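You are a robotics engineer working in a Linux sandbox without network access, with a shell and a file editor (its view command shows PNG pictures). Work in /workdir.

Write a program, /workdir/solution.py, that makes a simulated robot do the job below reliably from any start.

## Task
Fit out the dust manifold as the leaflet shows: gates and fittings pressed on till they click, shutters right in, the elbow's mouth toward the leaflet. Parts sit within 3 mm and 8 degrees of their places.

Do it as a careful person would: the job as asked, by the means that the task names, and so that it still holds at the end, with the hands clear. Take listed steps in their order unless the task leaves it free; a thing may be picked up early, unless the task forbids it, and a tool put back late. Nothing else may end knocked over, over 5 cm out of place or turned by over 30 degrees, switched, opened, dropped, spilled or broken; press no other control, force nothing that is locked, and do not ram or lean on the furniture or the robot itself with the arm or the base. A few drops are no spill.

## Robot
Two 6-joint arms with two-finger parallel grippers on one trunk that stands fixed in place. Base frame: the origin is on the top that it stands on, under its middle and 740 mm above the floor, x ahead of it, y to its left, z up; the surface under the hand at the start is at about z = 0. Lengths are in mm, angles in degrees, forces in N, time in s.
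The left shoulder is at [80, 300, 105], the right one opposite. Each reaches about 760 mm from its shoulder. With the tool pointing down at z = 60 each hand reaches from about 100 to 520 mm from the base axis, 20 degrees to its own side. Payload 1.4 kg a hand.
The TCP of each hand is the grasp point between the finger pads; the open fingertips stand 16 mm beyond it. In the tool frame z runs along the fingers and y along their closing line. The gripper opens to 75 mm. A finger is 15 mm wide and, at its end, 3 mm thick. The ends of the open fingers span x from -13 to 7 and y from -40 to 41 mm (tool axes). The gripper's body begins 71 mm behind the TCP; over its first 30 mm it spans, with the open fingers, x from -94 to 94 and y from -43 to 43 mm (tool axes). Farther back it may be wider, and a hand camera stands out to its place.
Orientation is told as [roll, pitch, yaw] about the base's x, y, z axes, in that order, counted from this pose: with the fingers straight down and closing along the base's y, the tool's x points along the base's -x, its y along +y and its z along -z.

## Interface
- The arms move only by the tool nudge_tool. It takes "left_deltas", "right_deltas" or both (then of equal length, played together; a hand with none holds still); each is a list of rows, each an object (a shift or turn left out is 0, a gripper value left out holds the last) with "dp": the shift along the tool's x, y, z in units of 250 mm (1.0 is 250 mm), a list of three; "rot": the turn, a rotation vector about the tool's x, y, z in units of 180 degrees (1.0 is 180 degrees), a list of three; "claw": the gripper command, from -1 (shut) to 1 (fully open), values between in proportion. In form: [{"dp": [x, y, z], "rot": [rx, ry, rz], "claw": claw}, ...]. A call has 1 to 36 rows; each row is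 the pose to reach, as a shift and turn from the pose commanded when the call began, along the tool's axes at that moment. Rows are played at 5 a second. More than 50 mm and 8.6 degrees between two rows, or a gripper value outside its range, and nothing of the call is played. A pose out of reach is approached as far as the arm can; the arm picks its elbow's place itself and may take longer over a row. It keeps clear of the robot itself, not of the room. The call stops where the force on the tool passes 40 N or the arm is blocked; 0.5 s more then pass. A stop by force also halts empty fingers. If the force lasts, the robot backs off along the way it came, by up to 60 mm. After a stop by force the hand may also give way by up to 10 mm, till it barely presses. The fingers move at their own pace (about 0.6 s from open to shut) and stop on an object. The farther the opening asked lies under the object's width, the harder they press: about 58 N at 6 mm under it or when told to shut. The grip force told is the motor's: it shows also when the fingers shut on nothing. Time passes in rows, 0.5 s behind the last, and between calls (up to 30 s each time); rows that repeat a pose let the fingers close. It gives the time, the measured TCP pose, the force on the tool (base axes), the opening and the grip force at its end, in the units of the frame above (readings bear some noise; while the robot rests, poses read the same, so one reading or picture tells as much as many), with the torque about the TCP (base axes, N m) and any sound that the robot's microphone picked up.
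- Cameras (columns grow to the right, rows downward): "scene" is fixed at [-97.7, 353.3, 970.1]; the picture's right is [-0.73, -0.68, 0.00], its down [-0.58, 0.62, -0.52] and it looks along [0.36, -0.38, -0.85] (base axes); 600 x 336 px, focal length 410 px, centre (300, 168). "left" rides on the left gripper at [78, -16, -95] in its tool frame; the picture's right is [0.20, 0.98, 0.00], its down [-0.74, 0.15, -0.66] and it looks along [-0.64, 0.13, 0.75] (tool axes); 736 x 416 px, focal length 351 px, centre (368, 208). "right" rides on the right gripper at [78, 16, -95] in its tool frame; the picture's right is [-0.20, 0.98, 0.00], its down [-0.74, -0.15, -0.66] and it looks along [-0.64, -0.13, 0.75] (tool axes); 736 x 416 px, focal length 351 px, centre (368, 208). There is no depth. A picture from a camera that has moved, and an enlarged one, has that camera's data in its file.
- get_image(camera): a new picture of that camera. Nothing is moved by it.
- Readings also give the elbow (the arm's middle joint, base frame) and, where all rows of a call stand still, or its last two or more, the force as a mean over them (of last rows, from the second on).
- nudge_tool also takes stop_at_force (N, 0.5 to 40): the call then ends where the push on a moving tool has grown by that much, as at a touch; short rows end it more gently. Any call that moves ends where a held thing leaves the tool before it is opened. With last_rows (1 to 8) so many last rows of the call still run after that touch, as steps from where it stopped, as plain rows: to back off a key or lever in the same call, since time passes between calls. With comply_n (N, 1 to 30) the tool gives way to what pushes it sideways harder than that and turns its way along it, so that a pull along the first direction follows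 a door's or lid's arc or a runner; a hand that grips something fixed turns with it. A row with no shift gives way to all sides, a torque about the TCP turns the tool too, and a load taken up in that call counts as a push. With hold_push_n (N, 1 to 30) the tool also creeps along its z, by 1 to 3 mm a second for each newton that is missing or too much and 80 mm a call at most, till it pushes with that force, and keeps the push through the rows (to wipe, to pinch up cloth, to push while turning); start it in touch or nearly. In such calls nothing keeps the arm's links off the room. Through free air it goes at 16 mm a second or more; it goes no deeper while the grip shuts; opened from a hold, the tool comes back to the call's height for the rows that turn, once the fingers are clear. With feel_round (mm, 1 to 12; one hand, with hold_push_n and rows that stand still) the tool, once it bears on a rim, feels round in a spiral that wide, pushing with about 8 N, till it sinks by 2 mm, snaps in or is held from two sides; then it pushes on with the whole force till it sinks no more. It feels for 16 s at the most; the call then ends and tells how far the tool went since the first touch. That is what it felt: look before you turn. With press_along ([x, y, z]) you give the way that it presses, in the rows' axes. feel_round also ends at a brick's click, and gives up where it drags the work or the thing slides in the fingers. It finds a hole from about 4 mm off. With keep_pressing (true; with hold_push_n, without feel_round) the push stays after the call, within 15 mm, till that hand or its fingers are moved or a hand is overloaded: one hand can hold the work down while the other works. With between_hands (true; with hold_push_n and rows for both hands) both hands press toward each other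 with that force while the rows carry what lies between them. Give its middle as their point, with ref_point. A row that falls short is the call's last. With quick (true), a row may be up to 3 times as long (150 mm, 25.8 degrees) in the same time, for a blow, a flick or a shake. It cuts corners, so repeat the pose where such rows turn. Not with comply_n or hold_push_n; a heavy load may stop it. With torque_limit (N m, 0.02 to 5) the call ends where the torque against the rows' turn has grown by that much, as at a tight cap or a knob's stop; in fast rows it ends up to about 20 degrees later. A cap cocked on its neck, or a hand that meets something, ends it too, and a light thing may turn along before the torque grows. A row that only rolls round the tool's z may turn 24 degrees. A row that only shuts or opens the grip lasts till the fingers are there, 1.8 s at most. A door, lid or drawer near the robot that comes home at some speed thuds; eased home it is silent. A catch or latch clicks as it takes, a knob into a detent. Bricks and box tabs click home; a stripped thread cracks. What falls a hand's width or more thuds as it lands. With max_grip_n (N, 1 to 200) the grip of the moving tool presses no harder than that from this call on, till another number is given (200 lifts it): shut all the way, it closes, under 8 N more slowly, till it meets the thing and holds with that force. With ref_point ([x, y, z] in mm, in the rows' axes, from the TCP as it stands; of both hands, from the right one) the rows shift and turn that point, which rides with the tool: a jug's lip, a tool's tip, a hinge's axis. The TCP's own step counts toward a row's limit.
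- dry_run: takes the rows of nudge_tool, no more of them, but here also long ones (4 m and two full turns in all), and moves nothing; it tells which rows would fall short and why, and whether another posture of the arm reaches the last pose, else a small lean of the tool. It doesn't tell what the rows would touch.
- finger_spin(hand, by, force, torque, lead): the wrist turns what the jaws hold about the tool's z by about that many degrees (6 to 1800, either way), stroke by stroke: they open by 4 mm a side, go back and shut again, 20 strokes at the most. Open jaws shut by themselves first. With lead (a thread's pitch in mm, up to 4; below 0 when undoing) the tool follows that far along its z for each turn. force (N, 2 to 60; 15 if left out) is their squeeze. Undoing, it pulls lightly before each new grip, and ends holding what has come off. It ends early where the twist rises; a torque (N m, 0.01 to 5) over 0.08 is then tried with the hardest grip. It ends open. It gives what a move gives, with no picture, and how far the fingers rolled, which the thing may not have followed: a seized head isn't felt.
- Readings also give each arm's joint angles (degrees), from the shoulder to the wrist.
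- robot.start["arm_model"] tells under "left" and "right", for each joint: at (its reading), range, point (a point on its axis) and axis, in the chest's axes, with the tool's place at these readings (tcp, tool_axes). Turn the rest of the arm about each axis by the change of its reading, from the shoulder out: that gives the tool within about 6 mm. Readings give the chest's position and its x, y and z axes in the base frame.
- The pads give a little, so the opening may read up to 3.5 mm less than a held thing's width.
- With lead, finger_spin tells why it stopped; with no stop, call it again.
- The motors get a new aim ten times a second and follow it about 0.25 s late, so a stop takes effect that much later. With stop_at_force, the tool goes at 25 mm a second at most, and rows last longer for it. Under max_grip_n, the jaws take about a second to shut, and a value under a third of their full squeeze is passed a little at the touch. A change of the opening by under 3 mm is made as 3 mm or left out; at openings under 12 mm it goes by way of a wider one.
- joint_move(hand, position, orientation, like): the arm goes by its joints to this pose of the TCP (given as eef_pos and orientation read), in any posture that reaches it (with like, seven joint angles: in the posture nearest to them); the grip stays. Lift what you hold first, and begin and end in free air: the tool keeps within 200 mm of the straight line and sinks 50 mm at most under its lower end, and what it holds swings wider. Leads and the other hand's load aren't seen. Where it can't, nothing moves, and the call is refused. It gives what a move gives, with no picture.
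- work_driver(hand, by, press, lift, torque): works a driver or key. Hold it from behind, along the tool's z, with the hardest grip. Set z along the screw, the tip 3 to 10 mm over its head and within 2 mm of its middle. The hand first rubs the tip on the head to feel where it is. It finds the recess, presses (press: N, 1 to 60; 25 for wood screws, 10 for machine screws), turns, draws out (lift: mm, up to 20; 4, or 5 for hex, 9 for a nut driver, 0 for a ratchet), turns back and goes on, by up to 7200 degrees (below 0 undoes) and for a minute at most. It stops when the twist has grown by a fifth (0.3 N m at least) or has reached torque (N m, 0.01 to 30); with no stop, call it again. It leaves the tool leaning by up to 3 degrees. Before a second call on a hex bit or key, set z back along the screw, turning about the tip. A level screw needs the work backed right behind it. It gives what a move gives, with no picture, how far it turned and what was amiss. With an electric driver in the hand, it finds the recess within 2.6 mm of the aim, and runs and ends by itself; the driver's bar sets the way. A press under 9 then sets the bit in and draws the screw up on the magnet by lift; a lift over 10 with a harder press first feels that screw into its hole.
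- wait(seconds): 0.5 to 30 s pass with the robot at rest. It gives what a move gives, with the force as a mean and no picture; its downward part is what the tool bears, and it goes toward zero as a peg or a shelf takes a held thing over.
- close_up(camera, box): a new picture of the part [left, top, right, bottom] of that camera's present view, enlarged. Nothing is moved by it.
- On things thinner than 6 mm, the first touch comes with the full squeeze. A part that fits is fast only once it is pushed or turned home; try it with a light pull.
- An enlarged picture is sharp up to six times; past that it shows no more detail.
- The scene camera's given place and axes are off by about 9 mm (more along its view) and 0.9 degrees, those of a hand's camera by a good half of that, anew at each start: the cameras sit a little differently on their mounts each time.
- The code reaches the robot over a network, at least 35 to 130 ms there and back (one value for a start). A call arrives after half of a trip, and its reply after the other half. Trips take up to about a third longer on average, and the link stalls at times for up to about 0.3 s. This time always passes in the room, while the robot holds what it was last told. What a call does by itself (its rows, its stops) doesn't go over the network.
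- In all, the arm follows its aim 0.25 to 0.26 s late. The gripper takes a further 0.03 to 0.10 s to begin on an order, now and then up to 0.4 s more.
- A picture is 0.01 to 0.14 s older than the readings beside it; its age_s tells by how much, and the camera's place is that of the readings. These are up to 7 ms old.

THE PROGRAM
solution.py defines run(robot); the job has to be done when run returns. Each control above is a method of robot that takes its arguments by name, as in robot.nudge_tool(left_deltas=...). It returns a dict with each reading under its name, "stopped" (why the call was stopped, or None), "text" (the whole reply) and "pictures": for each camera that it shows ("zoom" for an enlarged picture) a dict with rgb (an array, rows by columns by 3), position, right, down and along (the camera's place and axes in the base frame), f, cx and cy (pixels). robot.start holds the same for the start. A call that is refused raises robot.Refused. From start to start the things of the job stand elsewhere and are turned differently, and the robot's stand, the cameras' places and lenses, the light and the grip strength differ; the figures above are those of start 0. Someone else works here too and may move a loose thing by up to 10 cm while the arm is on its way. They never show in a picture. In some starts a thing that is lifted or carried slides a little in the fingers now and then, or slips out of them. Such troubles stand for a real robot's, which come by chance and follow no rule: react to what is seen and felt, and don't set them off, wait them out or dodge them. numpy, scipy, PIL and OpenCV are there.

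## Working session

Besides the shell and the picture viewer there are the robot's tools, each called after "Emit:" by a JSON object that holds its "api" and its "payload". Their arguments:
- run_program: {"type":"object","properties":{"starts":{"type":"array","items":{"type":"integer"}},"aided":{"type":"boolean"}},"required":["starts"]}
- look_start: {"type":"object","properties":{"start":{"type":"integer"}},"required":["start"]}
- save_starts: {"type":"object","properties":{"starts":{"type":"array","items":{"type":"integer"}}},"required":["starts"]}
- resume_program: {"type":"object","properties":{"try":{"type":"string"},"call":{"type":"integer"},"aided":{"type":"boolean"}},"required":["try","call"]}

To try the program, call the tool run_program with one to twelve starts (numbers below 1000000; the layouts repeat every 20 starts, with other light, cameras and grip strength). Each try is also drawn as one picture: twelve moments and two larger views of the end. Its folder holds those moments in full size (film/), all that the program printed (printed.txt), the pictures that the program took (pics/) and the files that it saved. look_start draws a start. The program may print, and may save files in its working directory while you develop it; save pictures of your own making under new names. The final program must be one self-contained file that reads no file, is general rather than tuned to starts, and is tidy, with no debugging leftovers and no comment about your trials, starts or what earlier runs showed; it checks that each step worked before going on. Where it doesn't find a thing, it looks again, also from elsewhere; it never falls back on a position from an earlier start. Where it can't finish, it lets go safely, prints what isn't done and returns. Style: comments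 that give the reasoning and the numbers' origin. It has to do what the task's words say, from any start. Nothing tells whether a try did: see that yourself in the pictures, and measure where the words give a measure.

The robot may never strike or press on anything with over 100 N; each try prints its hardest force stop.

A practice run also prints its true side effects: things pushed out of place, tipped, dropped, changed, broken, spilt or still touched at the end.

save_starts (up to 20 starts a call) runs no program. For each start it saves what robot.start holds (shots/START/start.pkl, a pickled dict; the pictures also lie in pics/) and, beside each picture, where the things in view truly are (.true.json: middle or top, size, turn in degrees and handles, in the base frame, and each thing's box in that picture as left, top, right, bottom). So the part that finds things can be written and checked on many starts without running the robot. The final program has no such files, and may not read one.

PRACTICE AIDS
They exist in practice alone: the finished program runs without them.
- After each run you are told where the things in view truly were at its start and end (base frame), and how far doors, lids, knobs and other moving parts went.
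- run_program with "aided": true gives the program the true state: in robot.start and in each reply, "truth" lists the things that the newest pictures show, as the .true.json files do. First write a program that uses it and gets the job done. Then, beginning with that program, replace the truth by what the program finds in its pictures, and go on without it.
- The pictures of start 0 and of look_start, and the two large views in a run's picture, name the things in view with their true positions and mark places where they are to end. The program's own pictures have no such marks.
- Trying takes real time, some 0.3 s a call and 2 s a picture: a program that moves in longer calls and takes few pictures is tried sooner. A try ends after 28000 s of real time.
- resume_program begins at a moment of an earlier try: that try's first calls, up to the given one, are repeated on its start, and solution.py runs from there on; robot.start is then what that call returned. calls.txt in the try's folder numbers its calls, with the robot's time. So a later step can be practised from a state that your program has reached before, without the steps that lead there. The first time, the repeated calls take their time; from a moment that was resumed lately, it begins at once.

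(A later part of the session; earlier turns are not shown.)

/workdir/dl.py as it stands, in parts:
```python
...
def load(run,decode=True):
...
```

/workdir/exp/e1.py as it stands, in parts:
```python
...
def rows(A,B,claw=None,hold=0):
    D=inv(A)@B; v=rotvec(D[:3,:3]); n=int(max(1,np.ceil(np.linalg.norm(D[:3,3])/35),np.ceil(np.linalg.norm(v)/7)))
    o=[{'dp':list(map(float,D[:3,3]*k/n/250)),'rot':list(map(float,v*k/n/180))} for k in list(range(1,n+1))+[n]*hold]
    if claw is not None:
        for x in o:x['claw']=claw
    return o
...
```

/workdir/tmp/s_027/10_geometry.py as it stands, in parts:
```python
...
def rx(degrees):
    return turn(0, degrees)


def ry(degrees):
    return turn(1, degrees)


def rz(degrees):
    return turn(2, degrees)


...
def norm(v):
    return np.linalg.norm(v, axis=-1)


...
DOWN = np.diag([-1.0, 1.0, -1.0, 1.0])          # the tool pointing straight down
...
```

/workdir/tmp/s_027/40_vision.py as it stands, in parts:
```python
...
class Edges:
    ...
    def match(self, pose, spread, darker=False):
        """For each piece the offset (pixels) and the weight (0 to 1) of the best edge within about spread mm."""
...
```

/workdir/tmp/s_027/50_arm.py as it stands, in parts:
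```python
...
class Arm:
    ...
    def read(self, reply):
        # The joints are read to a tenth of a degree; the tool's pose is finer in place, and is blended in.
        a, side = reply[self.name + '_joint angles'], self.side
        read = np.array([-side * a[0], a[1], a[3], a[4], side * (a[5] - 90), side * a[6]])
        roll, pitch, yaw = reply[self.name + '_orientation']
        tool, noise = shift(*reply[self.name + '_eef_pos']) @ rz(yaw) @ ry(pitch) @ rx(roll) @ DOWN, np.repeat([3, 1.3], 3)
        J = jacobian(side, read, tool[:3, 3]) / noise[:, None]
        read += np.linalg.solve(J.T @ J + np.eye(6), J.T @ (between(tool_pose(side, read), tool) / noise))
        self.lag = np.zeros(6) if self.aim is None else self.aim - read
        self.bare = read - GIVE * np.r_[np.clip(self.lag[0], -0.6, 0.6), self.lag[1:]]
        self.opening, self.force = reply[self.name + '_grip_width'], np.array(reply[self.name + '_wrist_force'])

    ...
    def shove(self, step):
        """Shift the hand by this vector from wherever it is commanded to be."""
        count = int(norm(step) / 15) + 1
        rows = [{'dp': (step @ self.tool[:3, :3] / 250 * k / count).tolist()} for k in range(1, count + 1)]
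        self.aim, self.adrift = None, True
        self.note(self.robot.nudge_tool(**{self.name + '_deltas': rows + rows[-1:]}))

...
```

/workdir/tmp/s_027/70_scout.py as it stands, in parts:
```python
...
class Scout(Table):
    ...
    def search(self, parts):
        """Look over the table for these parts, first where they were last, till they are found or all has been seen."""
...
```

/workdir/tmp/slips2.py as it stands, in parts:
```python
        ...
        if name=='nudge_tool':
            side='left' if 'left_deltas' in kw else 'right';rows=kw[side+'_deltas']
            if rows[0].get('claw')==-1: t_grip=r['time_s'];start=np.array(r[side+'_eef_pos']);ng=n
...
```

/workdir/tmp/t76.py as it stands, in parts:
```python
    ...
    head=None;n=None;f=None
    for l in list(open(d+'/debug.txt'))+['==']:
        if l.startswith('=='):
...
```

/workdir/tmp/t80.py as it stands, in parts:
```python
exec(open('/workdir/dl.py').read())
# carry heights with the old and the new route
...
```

Emit:
{"api": "run_program", "payload": {"starts": [59,58,56,46,44,42,13,15,16,17], "aided": true}}

```text
start 59: the program ran to its end; ended at 2032 s after 962 calls; force stops 0; side effects: none; picture: runs/027_start59/film.png
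truly, at the start (base frame, mm): gate shutter middle [199.0, 112.0, 10.0], turned 93.0 degrees; gate shutter middle [261.0, -8.0, 10.0], turned -122.0 degrees; gate shutter middle [252.0, 344.0, 10.0], turned -163.0 degrees; gate shutter middle [195.0, -210.0, 10.0], turned -42.0 degrees; black elbow middle [450.0, 325.0, 23.0], turned 138.0 degrees; yellow blast gate middle [342.0, 149.0, 25.0], turned 8.0 degrees; grey reducer middle [566.0, -284.0, 21.0], turned 3.0 degrees; green blast gate middle [476.0, -266.0, 25.0], turned 179.0 degrees; ribbed hose cuff middle [494.0, 436.0, 27.0], turned 145.0 degrees; blue blast gate middle [239.0, 195.0, 25.0], turned -66.0 degrees; blanking cap middle [324.0, -323.0, 12.0], turned -92.0 degrees; pointed infill middle [380.0, -446.0, 10.0], turned 0.0 degrees; pointed infill middle [500.0, -446.0, 10.0], turned 0.0 degrees; under bar middle [438.0, -496.0, 10.0], turned 0.0 degrees; under bar middle [438.0, -540.0, 10.0], turned 0.0 degrees; frame stile middle [428.0, -592.0, 10.0], turned 0.0 degrees
truly, at the end (base frame, mm): gate shutter middle [458.0, -85.0, 88.0], turned -90.0 degrees; gate shutter middle [458.0, 185.0, 88.0], turned -90.0 degrees; gate shutter middle [458.0, 95.0, 88.0], turned -90.0 degrees; gate shutter middle [458.0, 5.0, 88.0], turned -90.0 degrees; red blast gate middle [470.0, 185.0, 82.0], turned -90.0 degrees; black elbow middle [480.0, 186.0, 126.0], turned -85.0 degrees; yellow blast gate middle [470.0, 95.0, 82.0], turned -90.0 degrees; grey reducer middle [470.0, 95.0, 120.0], turned -157.0 degrees; green blast gate middle [470.0, 5.0, 82.0], turned -90.0 degrees; ribbed hose cuff middle [470.0, 5.0, 116.0], turned 66.0 degrees; blue blast gate middle [470.0, -85.0, 82.0], turned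 -90.0 degrees; blanking cap middle [470.0, -85.0, 101.0], turned -127.0 degrees; pointed infill middle [380.0, -446.0, 10.0], turned 0.0 degrees; halved infill middle [265.0, -530.0, 10.0], turned -90.0 degrees; under bar middle [438.0, -496.0, 10.0], turned 0.0 degrees; under bar middle [438.0, -540.0, 10.0], turned 0.0 degrees
Setback: the blue gate is not where it was.
Setback: the left arm was stopped: stopped in row 7 (left hand): the held thing left the tool; the commanded pose is now the measured one.
  [532] heard: thud
Setback: the left arm was stopped: stopped in row 12 (left hand): the held thing left the tool; the commanded pose is now the measured one.
Setback: the steel shutter is not where it was.
Setback: the steel shutter is not where it was.
The manifold is fitted out.
962 2031.5 1947 242

start 58: the program ran to its end; ended at 1529 s after 727 calls; force stops 0; side effects: none; picture: runs/027_start58/film.png
truly, at the start (base frame, mm): gate shutter middle [337.0, 83.0, 10.0], turned -103.0 degrees; gate shutter middle [222.0, -39.0, 10.0], turned -173.0 degrees; gate shutter middle [284.0, 369.0, 10.0], turned -50.0 degrees; red blast gate middle [346.0, -65.0, 25.0], turned -62.0 degrees; black elbow middle [639.0, 335.0, 23.0], turned -132.0 degrees; yellow blast gate middle [337.0, 172.0, 25.0], turned -123.0 degrees; grey reducer middle [504.0, -263.0, 21.0], turned -113.0 degrees; green blast gate middle [346.0, -186.0, 25.0], turned 20.0 degrees; ribbed hose cuff middle [220.0, 93.0, 27.0], turned 166.0 degrees; blue blast gate middle [447.0, 358.0, 25.0], turned -80.0 degrees; blanking cap middle [187.0, -137.0, 12.0], turned 174.0 degrees; pointed infill middle [380.0, -446.0, 10.0], turned 0.0 degrees; pointed infill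 middle [500.0, -446.0, 10.0], turned 0.0 degrees; under bar middle [438.0, -496.0, 10.0], turned 0.0 degrees; under bar middle [438.0, -540.0, 10.0], turned 0.0 degrees; halved infill middle [265.0, -530.0, 10.0], turned -90.0 degrees
truly, at the end (base frame, mm): gate shutter middle [458.0, -85.0, 88.0], turned -89.0 degrees; gate shutter middle [458.0, 185.0, 88.0], turned -90.0 degrees; gate shutter middle [458.0, 95.0, 88.0], turned -90.0 degrees; gate shutter middle [458.0, 5.0, 88.0], turned -90.0 degrees; red blast gate middle [470.0, 185.0, 82.0], turned -90.0 degrees; black elbow middle [480.0, 185.0, 126.0], turned -88.0 degrees; yellow blast gate middle [470.0, 95.0, 82.0], turned -90.0 degrees; grey reducer middle [470.0, 95.0, 120.0], turned -80.0 degrees; green blast gate middle [470.0, 5.0, 82.0], turned -89.0 degrees; ribbed hose cuff middle [470.0, 5.0, 116.0], turned 75.0 degrees; blue blast gate middle [470.0, -85.0, 82.0], turned -89.0 degrees; blanking cap middle [470.0, -85.0, 101.0], turned 85.0 degrees; pointed infill middle [380.0, -446.0, 10.0], turned 0.0 degrees; halved infill middle [265.0, -530.0, 10.0], turned -90.0 degrees; under bar middle [438.0, -496.0, 10.0], turned 0.0 degrees; under bar middle [438.0, -540.0, 10.0], turned 0.0 degrees
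Setback: the red gate is not where it was.
Setback: the right arm was stopped: stopped in row 5 (right hand): the held thing left the tool; the commanded pose is now the measured one.
Setback: the right arm was stopped: stopped in row 4 (right hand): the held thing left the tool; the commanded pose is now the measured one.
Setback: the blue gate is not where it was.
Setback: the blue gate is not where it was.
Setback: the steel shutter is not where it was.
Setback: the right arm was stopped: stopped in row 4 (right hand): the held thing left the tool; the commanded pose is now the measured one.
The manifold is fitted out.
727 1528.5 1585 196

start 56: the program ran to its end; ended at 2203 s after 1055 calls; force stops 0; side effects: none; picture: runs/027_start56/film.png
truly, at the start (base frame, mm): gate shutter middle [254.0, -187.0, 10.0], turned -96.0 degrees; gate shutter middle [250.0, -340.0, 10.0], turned -80.0 degrees; gate shutter middle [146.0, 18.0, 10.0], turned 95.0 degrees; red blast gate middle [378.0, -280.0, 25.0], turned 168.0 degrees; black elbow middle [511.0, 126.0, 23.0], turned -64.0 degrees; yellow blast gate middle [388.0, -116.0, 25.0], turned 101.0 degrees; grey reducer middle [635.0, -623.0, 21.0], turned -70.0 degrees; green blast gate middle [270.0, -490.0, 25.0], turned -69.0 degrees; ribbed hose cuff middle [132.0, 141.0, 27.0], turned 61.0 degrees; blue blast gate middle [227.0, -106.0, 25.0], turned -69.0 degrees; blanking cap middle [55.0, -459.0, 12.0], turned 32.0 degrees; model slat middle [346.0, 409.0, 5.0], turned 0.0 degrees; model slat middle [354.0, 456.0, 5.0], turned 0.0 degrees; model slat middle [342.0, 503.0, 5.0], turned 0.0 degrees; leaflet middle [656.0, -259.0, 133.0], turned -87.0 degrees
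truly, at the end (base frame, mm): gate shutter middle [458.0, -385.0, 88.0], turned -90.0 degrees; gate shutter middle [458.0, -205.0, 88.0], turned -90.0 degrees; gate shutter middle [458.0, -115.0, 88.0], turned -90.0 degrees; gate shutter middle [458.0, -295.0, 88.0], turned -90.0 degrees; red blast gate middle [470.0, -115.0, 82.0], turned -90.0 degrees; black elbow middle [480.0, -115.0, 126.0], turned -91.0 degrees; yellow blast gate middle [470.0, -205.0, 82.0], turned -90.0 degrees; grey reducer middle [470.0, -205.0, 120.0], turned 159.0 degrees; green blast gate middle [470.0, -295.0, 82.0], turned -90.0 degrees; ribbed hose cuff middle [470.0, -295.0, 116.0], turned -24.0 degrees; blue blast gate middle [470.0, -385.0, 82.0], turned -90.0 degrees; blanking cap middle [470.0, -385.0, 101.0], turned -24.0 degrees; model slat middle [346.0, 409.0, 5.0], turned 0.0 degrees; pointed infill middle [380.0, -746.0, 10.0], turned 0.0 degrees
Setback: the right arm finds no way.
Setback: the green gate is not where it was.
  [298] heard: thud
Setback: the right arm was stopped: stopped in row 4 (right hand): the held thing left the tool; the commanded pose is now the measured one.
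Setback: the right arm was stopped: stopped in row 5 (right hand): the held thing left the tool; the commanded pose is now the measured one.
Setback: the steel shutter does not go into its seat.
Setback: the right arm was stopped: right hand out of reach, approached as far as the arm can.
Setback: the right arm was stopped: right hand out of reach, approached as far as the arm can.
Setback: the right arm was stopped: right hand out of reach, approached as far as the arm can.
Setback: the right arm was stopped: right hand out of reach, approached as far as the arm can.
Setback: the right arm was stopped: right hand out of reach, approached as far as the arm can.
The manifold is fitted out.
1055 2203.4 2141 269

start 46: the program ran to its end; ended at 1525 s after 743 calls; force stops 0; side effects: none; picture: runs/027_start46/film.png
truly, at the start (base frame, mm): gate shutter middle [327.0, 78.0, 10.0], turned -96.0 degrees; gate shutter middle [213.0, -21.0, 10.0], turned 178.0 degrees; gate shutter middle [311.0, 442.0, 10.0], turned 25.0 degrees; gate shutter middle [274.0, -219.0, 10.0], turned -152.0 degrees; black elbow middle [585.0, 467.0, 23.0], turned -129.0 degrees; yellow blast gate middle [337.0, 238.0, 25.0], turned -101.0 degrees; grey reducer middle [499.0, -384.0, 21.0], turned -177.0 degrees; green blast gate middle [439.0, -208.0, 25.0], turned -63.0 degrees; ribbed hose cuff middle [188.0, 198.0, 27.0], turned -54.0 degrees; blue blast gate middle [449.0, 322.0, 25.0], turned -42.0 degrees; blanking cap middle [550.0, -250.0, 12.0], turned -4.0 degrees; pointed infill middle [380.0, -446.0, 10.0], turned 0.0 degrees; pointed infill middle [500.0, -446.0, 10.0], turned 0.0 degrees; under bar middle [438.0, -496.0, 10.0], turned 0.0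 degrees; under bar middle [438.0, -540.0, 10.0], turned 0.0 degrees; halved infill middle [265.0, -530.0, 10.0], turned -90.0 degrees
truly, at the end (base frame, mm): gate shutter middle [458.0, 5.0, 88.0], turned -90.0 degrees; gate shutter middle [458.0, -85.0, 88.0], turned -90.0 degrees; black elbow middle [480.0, 185.0, 126.0], turned -89.0 degrees; green blast gate middle [470.0, 5.0, 82.0], turned -90.0 degrees; ribbed hose cuff middle [470.0, 5.0, 116.0], turned -96.0 degrees; blue blast gate middle [470.0, -85.0, 82.0], turned -90.0 degrees; blanking cap middle [470.0, -85.0, 101.0], turned 29.0 degrees; pointed infill middle [380.0, -446.0, 10.0], turned 0.0 degrees; halved infill middle [265.0, -530.0, 10.0], turned -90.0 degrees; under bar middle [438.0, -496.0, 10.0], turned 0.0 degrees; under bar middle [438.0, -540.0, 10.0], turned 0.0 degrees; pointed infill middle [500.0, -446.0, 10.0], turned 0.0 degrees; frame stile middle [428.0, -592.0, 10.0], turned 0.0 degrees; frame stile middle [428.0, -648.0, 10.0], turned 0.0 degrees; model slat middle [346.0, 709.0, 5.0], turned 0.0 degrees; model slat middle [354.0, 756.0, 5.0], turned 0.0 degrees
Setback: the steel shutter is not where it was.
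  [525] heard: thud
Setback: the left arm was stopped: stopped in row 7 (left hand): the held thing left the tool; the commanded pose is now the measured one.
Setback: the black elbow is not where it was.
Setback: the left arm was stopped: stopped in row 5 (left hand): the held thing left the tool; the commanded pose is now the measured one.
Setback: the black elbow is not where it was.
The manifold is fitted out.
743 1525.0 1518 171

start 44: the program ran to its end; ended at 1709 s after 851 calls; force stops 0; side effects: none; picture: runs/027_start44/film.png
truly, at the start (base frame, mm): gate shutter middle [260.0, 61.0, 10.0], turned -73.0 degrees; gate shutter middle [188.0, -59.0, 10.0], turned -101.0 degrees; gate shutter middle [164.0, 224.0, 10.0], turned 10.0 degrees; gate shutter middle [161.0, -239.0, 10.0], turned -101.0 degrees; red blast gate middle [319.0, -25.0, 25.0], turned 175.0 degrees; black elbow middle [391.0, 367.0, 23.0], turned 27.0 degrees; yellow blast gate middle [277.0, 199.0, 25.0], turned 124.0 degrees; grey reducer middle [318.0, -321.0, 21.0], turned -166.0 degrees; green blast gate middle [298.0, -143.0, 25.0], turned -110.0 degrees; ribbed hose cuff middle [282.0, 310.0, 27.0], turned 62.0 degrees; blue blast gate middle [404.0, 260.0, 25.0], turned 156.0 degrees; blanking cap middle [411.0, -395.0, 12.0], turned -84.0 degrees; pointed infill middle [450.0, -496.0, 10.0], turned 0.0 degrees; pointed infill middle [330.0, -496.0, 10.0], turned 0.0 degrees; under bar middle [388.0, -546.0, 10.0], turned 0.0 degrees; under bar middle [388.0, -590.0, 10.0], turned 0.0 degrees
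truly, at the end (base frame, mm): gate shutter middle [408.0, -135.0, 88.0], turned -90.0 degrees; gate shutter middle [408.0, 135.0, 88.0], turned -90.0 degrees; gate shutter middle [408.0, -45.0, 88.0], turned -90.0 degrees; gate shutter middle [408.0, 45.0, 88.0], turned -91.0 degrees; red blast gate middle [420.0, 135.0, 82.0], turned -90.0 degrees; black elbow middle [430.0, 135.0, 126.0], turned -89.0 degrees; yellow blast gate middle [420.0, 45.0, 82.0], turned -90.0 degrees; grey reducer middle [420.0, 45.0, 120.0], turned -147.0 degrees; green blast gate middle [420.0, -45.0, 82.0], turned -90.0 degrees; ribbed hose cuff middle [420.0, -45.0, 116.0], turned 75.0 degrees; blue blast gate middle [420.0, -135.0, 82.0], turned -90.0 degrees; blanking cap middle [420.0, -135.0, 101.0], turned -86.0 degrees; pointed infill middle [330.0, -496.0, 10.0], turned 0.0 degrees; under bar middle [388.0, -546.0, 10.0], turned 0.0 degrees; pointed infill middle [450.0, -496.0, 10.0], turned 0.0 degrees; under bar middle [388.0, -590.0, 10.0], turned 0.0 degrees
Setback: the right arm was stopped: stopped in row 5 (right hand): the held thing left the tool; the commanded pose is now the measured one.
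Setback: the steel shutter is not where it was.
The manifold is fitted out.
851 1709.0 1752 211

start 42: the program ran to its end; ended at 1803 s after 873 calls; force stops 0; side effects: none; picture: runs/027_start42/film.png
truly, at the start (base frame, mm): gate shutter middle [242.0, 118.0, 10.0], turned 2.0 degrees; gate shutter middle [226.0, -28.0, 10.0], turned -87.0 degrees; gate shutter middle [311.0, 427.0, 10.0], turned -84.0 degrees; gate shutter middle [260.0, -316.0, 10.0], turned -178.0 degrees; red blast gate middle [339.0, -58.0, 25.0], turned -80.0 degrees; black elbow middle [428.0, 340.0, 23.0], turned -41.0 degrees; yellow blast gate middle [363.0, 97.0, 25.0], turned 45.0 degrees; grey reducer middle [452.0, -198.0, 21.0], turned 11.0 degrees; green blast gate middle [353.0, -173.0, 25.0], turned 113.0 degrees; ribbed hose cuff middle [522.0, 438.0, 27.0], turned 92.0 degrees; blue blast gate middle [255.0, 249.0, 25.0], turned -132.0 degrees; blanking cap middle [503.0, -345.0, 12.0], turned 126.0 degrees; pointed infill middle [380.0, -446.0, 10.0], turned 0.0 degrees; pointed infill middle [500.0, -446.0, 10.0], turned 0.0 degrees; under bar middle [438.0, -496.0, 10.0], turned 0.0 degrees; under bar middle [438.0, -540.0, 10.0], turned 0.0 degrees
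truly, at the end (base frame, mm): gate shutter middle [458.0, -85.0, 88.0], turned -89.0 degrees; gate shutter middle [458.0, 185.0, 88.0], turned -90.0 degrees; gate shutter middle [458.0, 95.0, 88.0], turned -90.0 degrees; red blast gate middle [470.0, 185.0, 82.0], turned -90.0 degrees; black elbow middle [480.0, 185.0, 126.0], turned -89.0 degrees; yellow blast gate middle [470.0, 95.0, 82.0], turned -90.0 degrees; grey reducer middle [470.0, 95.0, 120.0], turned -73.0 degrees; green blast gate middle [470.0, 5.0, 82.0], turned -90.0 degrees; ribbed hose cuff middle [470.0, 5.0, 116.0], turned 131.0 degrees; blue blast gate middle [470.0, -85.0, 82.0], turned -90.0 degrees; blanking cap middle [470.0, -85.0, 101.0], turned 142.0 degrees; pointed infill middle [380.0, -446.0, 10.0], turned 0.0 degrees; halved infill middle [265.0, -530.0, 10.0], turned -90.0 degrees; under bar middle [438.0, -496.0, 10.0], turned 0.0 degrees; under bar middle [438.0, -540.0, 10.0], turned 0.0 degrees; pointed infill middle [500.0, -446.0, 10.0], turned 0.0 degrees
Setback: it cannot be made out which way round the red gate lies.
Setback: the steel shutter is not where it was.
Setback: the left arm was stopped: stopped in row 5 (left hand): the held thing left the tool; the commanded pose is now the measured one.
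  [578] heard: thud
Setback: the left arm was stopped: stopped in row 9 (left hand): the held thing left the tool; the commanded pose is now the measured one.
Setback: the right arm was stopped: stopped in row 8 (right hand): the held thing left the tool; the commanded pose is now the measured one.
Setback: the black elbow is not where it was.
The manifold is fitted out.
873 1803.4 1834 246

start 13: the program ran to its end; ended at 1741 s after 833 calls; force stops 0; side effects: none; picture: runs/027_start13/film.png
truly, at the start (base frame, mm): gate shutter middle [323.0, -64.0, 10.0], turned -123.0 degrees; gate shutter middle [280.0, -142.0, 10.0], turned -90.0 degrees; gate shutter middle [226.0, 195.0, 10.0], turned -60.0 degrees; gate shutter middle [237.0, -390.0, 10.0], turned -55.0 degrees; red blast gate middle [268.0, -216.0, 25.0], turned -82.0 degrees; black elbow middle [560.0, 176.0, 23.0], turned 165.0 degrees; yellow blast gate middle [343.0, 40.0, 25.0], turned -92.0 degrees; green blast gate middle [376.0, -329.0, 25.0], turned 62.0 degrees; ribbed hose cuff middle [436.0, 257.0, 27.0], turned -164.0 degrees; blue blast gate middle [323.0, 125.0, 25.0], turned -76.0 degrees; blanking cap middle [578.0, -455.0, 12.0], turned -109.0 degrees; leaflet middle [658.0, -154.0, 133.0], turned -92.0 degrees; model slat middle [346.0, 559.0, 5.0], turned 0.0 degrees; model slat middle [354.0, 606.0, 5.0], turned 0.0 degrees; pointed infill middle [500.0, -596.0, 10.0], turned 0.0 degrees; under bar middle [438.0, -646.0, 10.0], turned 0.0 degrees
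truly, at the end (base frame, mm): gate shutter middle [458.0, 35.0, 88.0], turned -90.0 degrees; gate shutter middle [458.0, -235.0, 88.0], turned -90.0 degrees; gate shutter middle [458.0, -145.0, 88.0], turned -90.0 degrees; gate shutter middle [458.0, -55.0, 88.0], turned -90.0 degrees; red blast gate middle [470.0, 35.0, 82.0], turned -90.0 degrees; black elbow middle [480.0, 35.0, 126.0], turned -90.0 degrees; yellow blast gate middle [470.0, -55.0, 82.0], turned -90.0 degrees; grey reducer middle [470.0, -55.0, 120.0], turned 4.0 degrees; green blast gate middle [470.0, -145.0, 82.0], turned -90.0 degrees; ribbed hose cuff middle [470.0, -145.0, 116.0], turned 120.0 degrees; blue blast gate middle [470.0, -235.0, 82.0], turned -90.0 degrees; blanking cap middle [470.0, -235.0, 101.0], turned -128.0 degrees; model slat middle [346.0, 559.0, 5.0], turned 0.0 degrees; pointed infill middle [380.0, -596.0, 10.0], turned 0.0 degrees; model slat middle [354.0, 606.0, 5.0], turned 0.0 degrees; pointed infill middle [500.0, -596.0, 10.0], turned 0.0 degrees
Setback: the green gate is not where it was.
Setback: the right arm was stopped: stopped in row 5 (right hand): the held thing left the tool; the commanded pose is now the measured one.
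Setback: the left arm finds no way.
Setback: the right arm was stopped: stopped in row 14 (right hand): the held thing left the tool; the commanded pose is now the measured one.
Setback: the left arm was stopped: stopped in row 5 (left hand): the held thing left the tool; the commanded pose is now the measured one.
Setback: the black elbow is not where it was.
Setback: no way is found to take the grey reducer.
Setback: no way is found to take the grey reducer.
Setback: no way is found to take the grey reducer.
Setback: no way is found to take the grey reducer.
Setback: no way is found to take the grey reducer.
The manifold is fitted out.
833 1741.3 1742 222

start 15: the program ran to its end; ended at 4041 s after 1630 calls; force stops 0; side effects: none; picture: runs/027_start15/film.png
truly, at the start (base frame, mm): gate shutter middle [250.0, 147.0, 10.0], turned -124.0 degrees; gate shutter middle [313.0, -18.0, 10.0], turned -78.0 degrees; gate shutter middle [312.0, 476.0, 10.0], turned -118.0 degrees; gate shutter middle [239.0, -214.0, 10.0], turned -46.0 degrees; black elbow middle [497.0, 391.0, 23.0], turned 146.0 degrees; yellow blast gate middle [383.0, 84.0, 25.0], turned -65.0 degrees; grey reducer middle [504.0, -295.0, 21.0], turned 141.0 degrees; green blast gate middle [379.0, -242.0, 25.0], turned -137.0 degrees; ribbed hose cuff middle [248.0, 235.0, 27.0], turned 120.0 degrees; blue blast gate middle [339.0, 294.0, 25.0], turned -78.0 degrees; blanking cap middle [196.0, -10.0, 12.0], turned -73.0 degrees; pointed infill middle [380.0, -446.0, 10.0], turned 0.0 degrees; pointed infill middle [500.0, -446.0, 10.0], turned 0.0 degrees; under bar middle [438.0, -496.0, 10.0], turned 0.0 degrees; under bar middle [438.0, -540.0, 10.0],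 turned 0.0 degrees; halved infill middle [265.0, -530.0, 10.0], turned -90.0 degrees
truly, at the end (base frame, mm): gate shutter middle [250.0, 147.0, 10.0], turned -124.0 degrees; gate shutter middle [312.0, 476.0, 10.0], turned -118.0 degrees; gate shutter middle [239.0, -214.0, 10.0], turned -46.0 degrees; red blast gate middle [470.0, 185.0, 82.0], turned -90.0 degrees; black elbow middle [497.0, 391.0, 23.0], turned 146.0 degrees; yellow blast gate middle [470.0, 95.0, 82.0], turned -90.0 degrees; grey reducer middle [504.0, -295.0, 21.0], turned 141.0 degrees; green blast gate middle [470.0, 5.0, 82.0], turned -89.0 degrees; ribbed hose cuff middle [248.0, 235.0, 27.0], turned 120.0 degrees; blue blast gate middle [542.0, 306.0, 30.0], turned -129.0 degrees; pointed infill middle [380.0, -446.0, 10.0], turned 0.0 degrees; halved infill middle [265.0, -530.0, 10.0], turned -90.0 degrees; under bar middle [438.0, -496.0, 10.0], turned 0.0 degrees; under bar middle [438.0, -540.0, 10.0], turned 0.0 degrees; pointed infill middle [500.0, -446.0, 10.0], turned 0.0 degrees; frame stile middle [428.0, -592.0, 10.0], turned 0.0 degrees
Setback: the left arm was stopped: stopped in row 5 (left hand): the held thing left the tool; the commanded pose is now the measured one.
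Setback: the blue gate is not where it was.
Setback: the blue gate is not where it was.
Setback: no way is found to take the blue gate.
Setback: it cannot be made out which way round the blue gate lies.
Setback: it cannot be made out which way round the blue gate lies.
Setback: it cannot be made out which way round the blue gate lies.
Setback: it cannot be made out which way round the blue gate lies.
Setback: it cannot be made out which way round the blue gate lies.
Setback: it cannot be made out which way round the blue gate lies.
Setback: it cannot be made out which way round the blue gate lies.
Setback: it cannot be made out which way round the blue gate lies.
Setback: it cannot be made out which way round the blue gate lies.
Setback: it cannot be made out which way round the blue gate lies.
Setback: it cannot be made out which way round the blue gate lies.
Setback: the blue gate is not where it was.
Setback: it cannot be made out which way round the blue gate lies.
Setback: no way is found to take the blue gate.
Setback: the blue gate is not where it was.
Setback: it cannot be made out which way round the blue gate lies.
Setback: it cannot be made out which way round the blue gate lies.
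Giving up: there were too many setbacks.
Not done: 1 blue gate not fitted; 4 steel shutter not fitted; 1 black elbow not fitted; 1 grey reducer not fitted; 1 orange cuff not fitted; 1 white cap not fitted; the shutter at the red port was not seen to be right in; the shutter at the yellow port was not seen to be right in; the shutter at the green port was not seen to be right in; the shutter at the blue port was not seen to be right in.
1630 4041.3 3376 874

start 16: the program ran to its end; ended at 1769 s after 861 calls; force stops 0; side effects: none; picture: runs/027_start16/film.png
truly, at the start (base frame, mm): gate shutter middle [254.0, -187.0, 10.0], turned -96.0 degrees; gate shutter middle [250.0, -340.0, 10.0], turned -80.0 degrees; gate shutter middle [146.0, 18.0, 10.0], turned 95.0 degrees; gate shutter middle [267.0, -640.0, 10.0], turned 154.0 degrees; red blast gate middle [378.0, -280.0, 25.0], turned 168.0 degrees; black elbow middle [511.0, 126.0, 23.0], turned -64.0 degrees; yellow blast gate middle [388.0, -116.0, 25.0], turned 101.0 degrees; grey reducer middle [635.0, -623.0, 21.0], turned -70.0 degrees; green blast gate middle [270.0, -490.0, 25.0], turned -69.0 degrees; ribbed hose cuff middle [132.0, 141.0, 27.0], turned 61.0 degrees; blue blast gate middle [227.0, -106.0, 25.0], turned -69.0 degrees; blanking cap middle [55.0, -459.0, 12.0], turned 32.0 degrees; model slat middle [346.0, 409.0, 5.0], turned 0.0 degrees; model slat middle [354.0, 456.0, 5.0], turned 0.0 degrees; model slat middle [342.0, 503.0, 5.0], turned 0.0 degrees; leaflet middle [656.0, -259.0, 133.0], turned -87.0 degrees
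truly, at the end (base frame, mm): gate shutter middle [458.0, -385.0, 88.0], turned -90.0 degrees; gate shutter middle [458.0, -205.0, 88.0], turned -90.0 degrees; gate shutter middle [458.0, -115.0, 88.0], turned -90.0 degrees; gate shutter middle [458.0, -295.0, 88.0], turned -90.0 degrees; red blast gate middle [470.0, -115.0, 82.0], turned -90.0 degrees; black elbow middle [480.0, -115.0, 126.0], turned -90.0 degrees; yellow blast gate middle [470.0, -205.0, 82.0], turned -90.0 degrees; grey reducer middle [470.0, -205.0, 120.0], turned 148.0 degrees; green blast gate middle [470.0, -295.0, 82.0], turned -90.0 degrees; ribbed hose cuff middle [470.0, -295.0, 116.0], turned -11.0 degrees; blue blast gate middle [470.0, -385.0, 82.0], turned -90.0 degrees; blanking cap middle [470.0, -385.0, 101.0], turned 124.0 degrees; model slat middle [346.0, 409.0, 5.0], turned 0.0 degrees; model slat middle [354.0, 456.0, 5.0], turned 0.0 degrees; model slat middle [342.0, 503.0, 5.0], turned 0.0 degrees; forked post middle [180.0, 461.0, 10.0], turned 0.0 degrees
Setback: the left arm was stopped: stopped in row 5 (left hand): the held thing left the tool; the commanded pose is now the measured one.
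Setback: the right arm was stopped: stopped in row 3 (right hand): the held thing left the tool; the commanded pose is now the measured one.
Setback: the right arm was stopped: right hand out of reach, approached as far as the arm can.
Setback: the right arm was stopped: right hand out of reach, approached as far as the arm can.
Setback: the right arm was stopped: right hand out of reach, approached as far as the arm can.
Setback: the right arm was stopped: right hand out of reach, approached as far as the arm can.
Setback: the right arm was stopped: right hand out of reach, approached as far as the arm can.
Setback: the right arm was stopped: right hand out of reach, approached as far as the arm can.
Setback: the right arm was stopped: right hand out of reach, approached as far as the arm can.
Setback: the right arm was stopped: right hand out of reach, approached as far as the arm can.
  [628] heard: thud
Setback: the right arm was stopped: stopped in row 6 (right hand): the held thing left the tool; the commanded pose is now the measured one.
The manifold is fitted out.
861 1768.8 1753 213

start 17: the program ran to its end; ended at 1800 s after 894 calls; force stops 0; side effects: none; picture: runs/027_start17/film.png
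truly, at the start (base frame, mm): gate shutter middle [276.0, -70.0, 10.0], turned -90.0 degrees; gate shutter middle [206.0, -226.0, 10.0], turned -131.0 degrees; gate shutter middle [304.0, 186.0, 10.0], turned 160.0 degrees; gate shutter middle [175.0, -451.0, 10.0], turned 155.0 degrees; red blast gate middle [321.0, -240.0, 25.0], turned 82.0 degrees; black elbow middle [447.0, 176.0, 23.0], turned 57.0 degrees; yellow blast gate middle [384.0, -67.0, 25.0], turned -149.0 degrees; grey reducer middle [306.0, -566.0, 21.0], turned -117.0 degrees; green blast gate middle [321.0, -372.0, 25.0], turned -160.0 degrees; ribbed hose cuff middle [145.0, -38.0, 27.0], turned 19.0 degrees; blue blast gate middle [330.0, 58.0, 25.0], turned 65.0 degrees; blanking cap middle [465.0, -439.0, 12.0], turned -180.0 degrees; model slat middle [346.0, 509.0, 5.0], turned 0.0 degrees; model slat middle [354.0, 556.0, 5.0], turned 0.0 degrees; leaflet middle [652.0, -139.0, 133.0], turned -94.0 degrees; pointed infill middle [380.0, -646.0, 10.0], turned 0.0 degrees
truly, at the end (base frame, mm): gate shutter middle [458.0, -285.0, 88.0], turned -90.0 degrees; gate shutter middle [458.0, -15.0, 88.0], turned -90.0 degrees; gate shutter middle [458.0, -195.0, 88.0], turned -90.0 degrees; gate shutter middle [458.0, -105.0, 88.0], turned -91.0 degrees; red blast gate middle [470.0, -15.0, 82.0], turned -90.0 degrees; black elbow middle [480.0, -15.0, 126.0], turned -91.0 degrees; yellow blast gate middle [470.0, -105.0, 82.0], turned -91.0 degrees; grey reducer middle [470.0, -105.0, 120.0], turned 49.0 degrees; green blast gate middle [470.0, -195.0, 82.0], turned -90.0 degrees; ribbed hose cuff middle [470.0, -195.0, 116.0], turned -69.0 degrees; blue blast gate middle [470.0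, -285.0, 82.0], turned -90.0 degrees; blanking cap middle [470.0, -285.0, 101.0], turned 137.0 degrees; model slat middle [346.0, 509.0, 5.0], turned 0.0 degrees; model slat middle [354.0, 556.0, 5.0], turned 0.0 degrees; pointed infill middle [380.0, -646.0, 10.0], turned 0.0 degrees; halved infill middle [265.0, -730.0, 10.0], turned -90.0 degrees
Setback: the right arm was stopped: stopped in row 5 (right hand): the held thing left the tool; the commanded pose is now the measured one.
Setback: the right arm was stopped: stopped in row 5 (right hand): the held thing left the tool; the commanded pose is now the measured one.
Setback: the right arm was stopped: stopped in row 5 (right hand): the held thing left the tool; the commanded pose is now the measured one.
  [390] heard: pop
The yellow gate has come off.
Setback: the right arm was stopped: stopped in row 4 (right hand): the held thing left the tool; the commanded pose is now the measured one.
Setback: the right arm was stopped: stopped in row 12 (right hand): the held thing left the tool; the commanded pose is now the measured one.
Setback: the fingers missed the grey reducer.
Setback: the right arm was stopped: stopped in row 5 (right hand): the held thing left the tool; the commanded pose is now the measured one.
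Setback: the grey reducer is not where it was.
The manifold is fitted out.
894 1799.7 1776 221
```

```bash
cd /workdir && export OMP_NUM_THREADS=1 OPENBLAS_NUM_THREADS=1; python3 tmp/slips2.py '027*'
```

```text
027_start13 415 right None | s 2.2 at [ 583. -452.   67.] land None dist None None
027_start13 553 right grey reducer | s 9.0 at [ 388. -239.  134.] land [ 543. -370.   21.] dist 203 None
027_start13 632 left black elbow | s 4.3 at [299.  13. 130.] land [ 224. -146.   23.] dist 176 None
027_start15 203 left blue gate | s 4.0 at [334. 296. 162.] land [542. 306.  30.] dist 208 None
027_start16 326 left steel shutter | s 3.7 at [166.   3. 131.] land [178. -60.   3.] dist 64 None
027_start16 444 right steel shutter | s 4.9 at [ 358. -125.   97.] land [ 387. -112.   15.] dist 32 None
027_start16 628 right white cap | s 6.5 at [ 327. -218.  126.] land [339. -85.  12.] dist 133 thud
027_start17 120 right None | s 1.7 at [339.  48.  85.] land None dist None None
027_start17 301 right None | s 1.6 at [250. -83.  59.] land None dist None None
027_start17 358 right None | s 2.0 at [ 188. -407.   58.] land None dist None None
027_start17 495 right steel shutter | s 3.4 at [247.  66. 106.] land [223.  83.  10.] dist 30 None
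027_start17 627 right grey reducer | s 12.8 at [315. -10.  79.] land [300. 119.  21.] dist 130 None
027_start17 726 right None | s 1.8 at [ 323. -214.   53.] land None dist None None
027_start42 521 left None | s 1.6 at [520. 435.  56.] land None dist None None
027_start42 578 left grey reducer | s 7.1 at [199. 100. 126.] land [311. 157.  21.] dist 126 thud
027_start42 693 right black elbow | s 7.1 at [202. 104. 130.] land [119.  50.  23.] dist 99 None
027_start44 254 right None | s 1.8 at [294. -77.  64.] land None dist None None
027_start46 525 left black elbow | s 6.8 at [465. 330. 143.] land [463. 397.  23.] dist 67 thud
027_start46 619 left black elbow | s 4.9 at [459. 398. 138.] land [541. 320.  23.] dist 113 None
027_start56 298 right red gate | s 10.7 at [324. -30. 138.] land [540.  13.  25.] dist 220 thud
027_start56 522 right None | s 1.9 at [294.  24.  54.] land None dist None None
027_start58 127 right None | s 1.9 at [ 346. -187.   61.] land None dist None None
027_start58 243 right blue gate | s 5.2 at [337. -17. 102.] land [382.  10.  30.] dist 53 None
027_start58 476 right steel shutter | s 3.5 at [308.  97. 105.] land [337.  79.  42.] dist 34 None
027_start59 441 left steel shutter | s 5.0 at [237. 378. 152.] land [279. 404.   3.] dist 50 None
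027_start59 532 left steel shutter | s 11.5 at [ 326. -104.  189.] land [ 89. -57.   3.] dist 242 thud
```

```bash
cd /workdir && export OMP_NUM_THREADS=1 OPENBLAS_NUM_THREADS=1; cat > tmp/slips3.py <<'E'
exec(open('/workdir/dl.py').read())
import re
for d in sorted(glob.glob('runs/'+sys.argv[1])):
    run=os.path.basename(d)
    try: L=load(run,False)
    except Exception as e: continue
    heads=[]
    try:
        n0=0
        for l in open(d+'/debug.txt'):
            m=re.match(r'\s*\[(\d+)\]',l)
            if m: n0=int(m[1])
            if l.startswith('=='): heads.append((n0,l.split()))
    except Exception: pass
    t_grip=None;prev={}
    for i,(n,name,kw,r) in enumerate(L):
        if name=='nudge_tool':
            side='left' if 'left_deltas' in kw else 'right';rows=kw[side+'_deltas']
            if rows[0].get('claw')==-1: t_grip=r['time_s'];ng=n
            if r.get('stopped') and 'left the tool' in r['stopped'] and t_grip:
                h=[x for m,x in heads if m<=n][-1];at=np.array(r[side+'_eef_pos'])
                col,kind=h[1:3];land=None
                before=[t['centre'] for e in L[:i] for t in e[3].get('truth',[]) or []]
                for e in L[i+1:i+400]:
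                    ts=[t for t in e[3].get('truth',[]) or [] if kind and kind in t['name'] and (kind!='gate' or t['name'].startswith(col)) and (kind!='shutter' or all(norm(np.subtract(t['centre'],b))>3 for b in before))]
                    if ts: land=np.array(ts[0]['centre']);break
                ro,pi,ya=r[side+'_orientation'];T=rz(ya)@ry(pi)@rx(ro)@DOWN
                if land is None: continue
                print(run[:3],run[9:],n,kind,'lean',h[5],'w',h[7],'s %.1f'%(r['time_s']-t_grip),'z',round(at[2]),'toolz',T[:3,2].round(1),'toolx',T[:3,0].round(1),'move',(at-prev[side]).round(),'throw',(land-at)[:2].round(),round(norm((land-at)[:2])),r[side+'_grip_width'],re.search(r'row \d+',r['stopped'])[0],len(rows))
            prev[side]=np.array(r[side+'_eef_pos'])
E
python3 tmp/slips3.py '02[3-7]*'
```

```text
023 42 195 gate lean 22 w 56 s 5.4 z 146 toolz [ 0.4  0.1 -0.9] toolx [-0.8 -0.3 -0.4] move [ 75. -47.  40.] throw [-68.   1.] 68 0.0 row 5 9
023 56 839 shutter lean 37 w 25.6 s 133.4 z 88 toolz [ 0.6 -0.  -0.8] toolx [-0.8  0.1 -0.6] move [12.  1. -0.] throw [ 11. -19.] 22 0.0 row 6 9
023 56 1368 shutter lean 22 w 12.0 s 3.5 z 60 toolz [ 0.4 -0.2 -0.9] toolx [-0.8  0.4 -0.4] move [  5. -51.  -2.] throw [14. 64.] 65 0.0 row 5 5
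023 56 1544 shutter lean 37 w 25.6 s 1.6 z 68 toolz [-0.1 -0.6 -0.8] toolx [ 0.2  0.7 -0.6] move [-2.  3. 31.] throw [13. 47.] 49 0.0 row 5 5
023 56 2282 shutter lean 12 w 12.0 s 7.9 z 58 toolz [ 0.2 -0.1 -1. ] toolx [-0.8  0.5 -0.3] move [ -9.   6. -67.] throw [19. 42.] 46 0.0 row 5 5
023 58 431 shutter lean 30 w 25.6 s 23.0 z 117 toolz [ 0.6  0.  -0.8] toolx [-0.8  0.  -0.6] move [-14.   2.   8.] throw [ 11. -10.] 15 0.0 row 3 3
023 58 556 shutter lean 30 w 25.6 s 1.5 z 73 toolz [ 0.4  0.4 -0.8] toolx [-0.6 -0.5 -0.6] move [ 8.  0. 38.] throw [46. 36.] 58 0.0 row 4 5
023 58 777 shutter lean 12 w 25.6 s 28.7 z 115 toolz [ 0.3  0.  -1. ] toolx [-1.   0.  -0.3] move [13. -2.  1.] throw [-102.  210.] 233 0.0 row 3 6
023 58 993 shutter lean 37 w 12.0 s 6.3 z 142 toolz [ 0.7 -0.2 -0.7] toolx [-0.7  0.  -0.7] move [ 86. 191.   1.] throw [-15. -91.] 92 0.0 row 8 11
023 59 570 shutter lean 37 w 12.0 s 9.5 z 59 toolz [ 0.5 -0.  -0.8] toolx [-0.8  0.1 -0.5] move [  5.  -2. -71.] throw [10. 47.] 48 0.0 row 5 6
023 59 589 shutter lean 22 w 25.6 s 7.3 z 107 toolz [ 0.3  0.  -0.9] toolx [-0.9  0.  -0.3] move [  51. -108.  -26.] throw [28. 21.] 35 0.0 row 16 16
023 59 1174 cap lean 22 w 49 s 8.2 z 94 toolz [ 0.2 -0.2 -1. ] toolx [-0.5  0.8 -0.3] move [-26.  35. -28.] throw [-19.  10.] 22 13.1 row 18 18
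023 59 1308 reducer lean 142 w 53 s 4.4 z 179 toolz [ 0.7 -0.1 -0.7] toolx [-0.6  0.4 -0.7] move [ -4.   0. 111.] throw [66. 22.] 69 11.5 row 6 6
024 42 708 elbow lean 22 w 49.0 s 4.3 z 117 toolz [ 0.3 -0.4 -0.8] toolx [-0.3  0.8 -0.5] move [ 5. -2. 66.] throw [12. -7.] 14 37.9 row 5 5
024 44 379 shutter lean 22 w 25.6 s 5.4 z 106 toolz [ 0.4  0.  -0.9] toolx [-0.9 -0.  -0.4] move [ 37. 156.   4.] throw [  8. -32.] 33 0.0 row 7 9
024 44 397 shutter lean 30 w 25.6 s 3.6 z 134 toolz [ 0.7 -0.2 -0.7] toolx [-0.7 -0.1 -0.7] move [ 2. -1. 70.] throw [ 33. -68.] 76 0.0 row 5 5
024 44 512 shutter lean 22 w 25.6 s 5.2 z 144 toolz [ 0.4 -0.3 -0.9] toolx [-0.8  0.3 -0.5] move [ 91. 115.  32.] throw [ -2. -63.] 63 0.0 row 6 15
024 46 201 gate lean 30 w 40 s 4.1 z 194 toolz [ 0.7 -0.2 -0.7] toolx [-0.6  0.4 -0.7] move [ -9.  -1. 110.] throw [260.  29.] 261 2.2 row 6 6
024 56 337 shutter lean 12 w 25.6 s 1.6 z 63 toolz [ 0.2 -0.  -1. ] toolx [-1.  -0.1 -0.2] move [ 1.  2. 32.] throw [-13.   8.] 15 0.0 row 5 5
024 59 140 gate lean 37 w 40 s 9.0 z 84 toolz [ 0.6 -0.2 -0.8] toolx [-0.7  0.3 -0.6] move [  4.  -4. -61.] throw [  51. -190.] 196 0.0 row 5 5
024 59 188 gate lean 45 w 56 s 1.7 z 84 toolz [-0.1  0.7 -0.7] toolx [ 0.1 -0.7 -0.7] move [ 2.  4. 43.] throw [40. 24.] 46 29.7 row 5 5
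024 59 456 gate lean 37 w 40 s 6.7 z 176 toolz [ 0.7  0.  -0.8] toolx [-0.7  0.2 -0.6] move [ -7. 126. -12.] throw [ 222. -127.] 255 0.0 row 7 18
025 59 282 gate lean 37 w 40 s 6.6 z 206 toolz [ 0.7 -0.  -0.7] toolx [-0.7  0.3 -0.7] move [ -4.  99. -35.] throw [ -83. -281.] 293 0.0 row 7 18
027 13 415 cap lean 30 w 49 s 2.2 z 67 toolz [ 0.5 -0.2 -0.8] toolx [-0.8  0.2 -0.5] move [ 2.  0. 40.] throw [5. 9.] 10 34.3 row 5 5
027 13 553 reducer lean 82 w 28 s 9.0 z 134 toolz [ 0.5  0.2 -0.9] toolx [-0.8  0.5 -0.3] move [155. 291.   5.] throw [ 155. -131.] 203 4.5 row 14 19
027 13 632 elbow lean 30 w 49.0 s 4.3 z 130 toolz [ 0.3 -0.6 -0.7] toolx [-0.3  0.7 -0.7] move [ 2. -2. 72.] throw [ -75. -159.] 176 42.2 row 5 5
027 15 203 gate lean 30 w 40 s 4.0 z 162 toolz [ 0.5 -0.4 -0.8] toolx [-0.2  0.8 -0.5] move [-4. -3. 76.] throw [208.  10.] 208 29.7 row 5 5
027 16 326 shutter lean 0 w 25.6 s 3.7 z 131 toolz [ 0.1 -0.3 -0.9] toolx [-1.  -0.  -0.1] move [ 1. -4. 72.] throw [ 12. -63.] 64 16.0 row 5 5
027 16 444 shutter lean 30 w 25.6 s 4.9 z 97 toolz [ 0.4 -0.  -0.9] toolx [-0.9  0.  -0.4] move [-5.  2.  6.] throw [29. 13.] 32 0.0 row 3 3
027 16 628 cap lean 22 w 49 s 6.5 z 126 toolz [ 0.1  0.4 -0.9] toolx [-0.2 -0.9 -0.4] move [  80. -127.   10.] throw [ 12. 133.] 133 28.8 row 6 14
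027 17 120 gate lean 37 w 40 s 1.7 z 85 toolz [-0.1  0.6 -0.8] toolx [ 0.1 -0.8 -0.6] move [ 0.  1. 37.] throw [-3. 15.] 16 29.2 row 5 5
027 17 301 shutter lean 22 w 25.6 s 1.6 z 59 toolz [ 0.3 -0.  -1. ] toolx [-1.  -0.  -0.3] move [ 1.  0. 37.] throw [29. 18.] 34 16.7 row 5 5
027 17 358 shutter lean 22 w 25.6 s 2.0 z 58 toolz [-0.2 -0.3 -0.9] toolx [ 0.3  0.9 -0.4] move [ 1. -1. 35.] throw [ -8. -44.] 45 12.2 row 5 5
027 17 495 shutter lean 22 w 25.6 s 3.4 z 106 toolz [ 0.1  0.4 -0.9] toolx [-0.3 -0.8 -0.4] move [-0.  4. 42.] throw [-24.  17.] 30 14.1 row 4 4
027 17 627 reducer lean 65 w 49 s 12.8 z 79 toolz [-0.1  0.7 -0.7] toolx [-0.3 -0.7 -0.6] move [ -7. 238. -19.] throw [-15. 129.] 130 27.4 row 12 21
027 17 726 reducer lean 22 w 49 s 1.8 z 53 toolz [ 0.2 -0.3 -0.9] toolx [-0.7  0.6 -0.3] move [ 1.  0. 37.] throw [6. 2.] 7 37.2 row 5 5
027 42 521 cuff lean 30 w 49 s 1.6 z 56 toolz [ 0.5  0.  -0.9] toolx [-0.9  0.  -0.5] move [ 1. -0. 36.] throw [56. -4.] 56 36.7 row 5 5
027 42 578 reducer lean 66 w 28 s 7.1 z 126 toolz [ 0.2 -0.3 -0.9] toolx [-0.9 -0.5 -0.1] move [-98. -41.  11.] throw [112.  57.] 126 8.9 row 9 12
027 42 693 elbow lean 64 w 66.2 s 7.1 z 130 toolz [ 0.4  0.4 -0.8] toolx [ 0.4 -0.9 -0.3] move [-48. 118.  -6.] throw [-83. -54.] 99 48.0 row 8 11
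027 44 254 gate lean 22 w 56 s 1.8 z 64 toolz [-0.   0.4 -0.9] toolx [ 0.1 -0.9 -0.4] move [ 2.  1. 37.] throw [ 0. -3.] 3 47.2 row 5 5
027 46 525 elbow lean -52 w 49.0 s 6.8 z 143 toolz [ 0.7  0.1 -0.7] toolx [-0.6  0.7 -0.5] move [-142. -123.    0.] throw [-2. 67.] 67 28.6 row 7 14
027 46 619 elbow lean 133 w 66.2 s 4.9 z 138 toolz [ 0.4  0.6 -0.7] toolx [-0.4 -0.6 -0.7] move [ 3.  1. 76.] throw [ 82. -78.] 113 54.3 row 5 5
027 56 298 gate lean 30 w 40 s 10.7 z 138 toolz [ 0.1  0.6 -0.8] toolx [-0.1 -0.8 -0.6] move [-8. 31.  5.] throw [216.  43.] 220 24.5 row 4 4
027 56 522 shutter lean 22 w 25.6 s 1.9 z 54 toolz [-0.   0.3 -0.9] toolx [-0.3 -0.9 -0.3] move [ 2.  2. 35.] throw [ 5. 54.] 55 10.8 row 5 5
027 58 127 gate lean 30 w 56 s 1.9 z 61 toolz [-0.2  0.5 -0.9] toolx [ 0.3 -0.8 -0.5] move [-0.  0. 34.] throw [-1.  1.] 2 48.2 row 5 5
027 58 243 gate lean 22 w 56 s 5.2 z 102 toolz [ 0.4  0.3 -0.9] toolx [-0.7 -0.6 -0.5] move [ 2.  3. 38.] throw [45. 27.] 53 44.6 row 4 4
027 58 476 shutter lean 30 w 25.6 s 3.5 z 105 toolz [ 0.5 -0.  -0.8] toolx [-0.8  0.2 -0.5] move [ 2.  2. 42.] throw [ 29. -18.] 34 16.9 row 4 4
027 59 441 shutter lean 22 w 25.6 s 5.0 z 152 toolz [ 0.5 -0.1 -0.9] toolx [-0.2  1.  -0.2] move [-1. -0. 96.] throw [42. 26.] 50 10.8 row 7 7
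027 59 532 shutter lean 134 w 46.0 s 11.5 z 189 toolz [ 0.6 -0.7 -0.3] toolx [-0.2  0.2 -0.9] move [ -38. -273.   26.] throw [-238.   47.] 242 30.6 row 12 12
```

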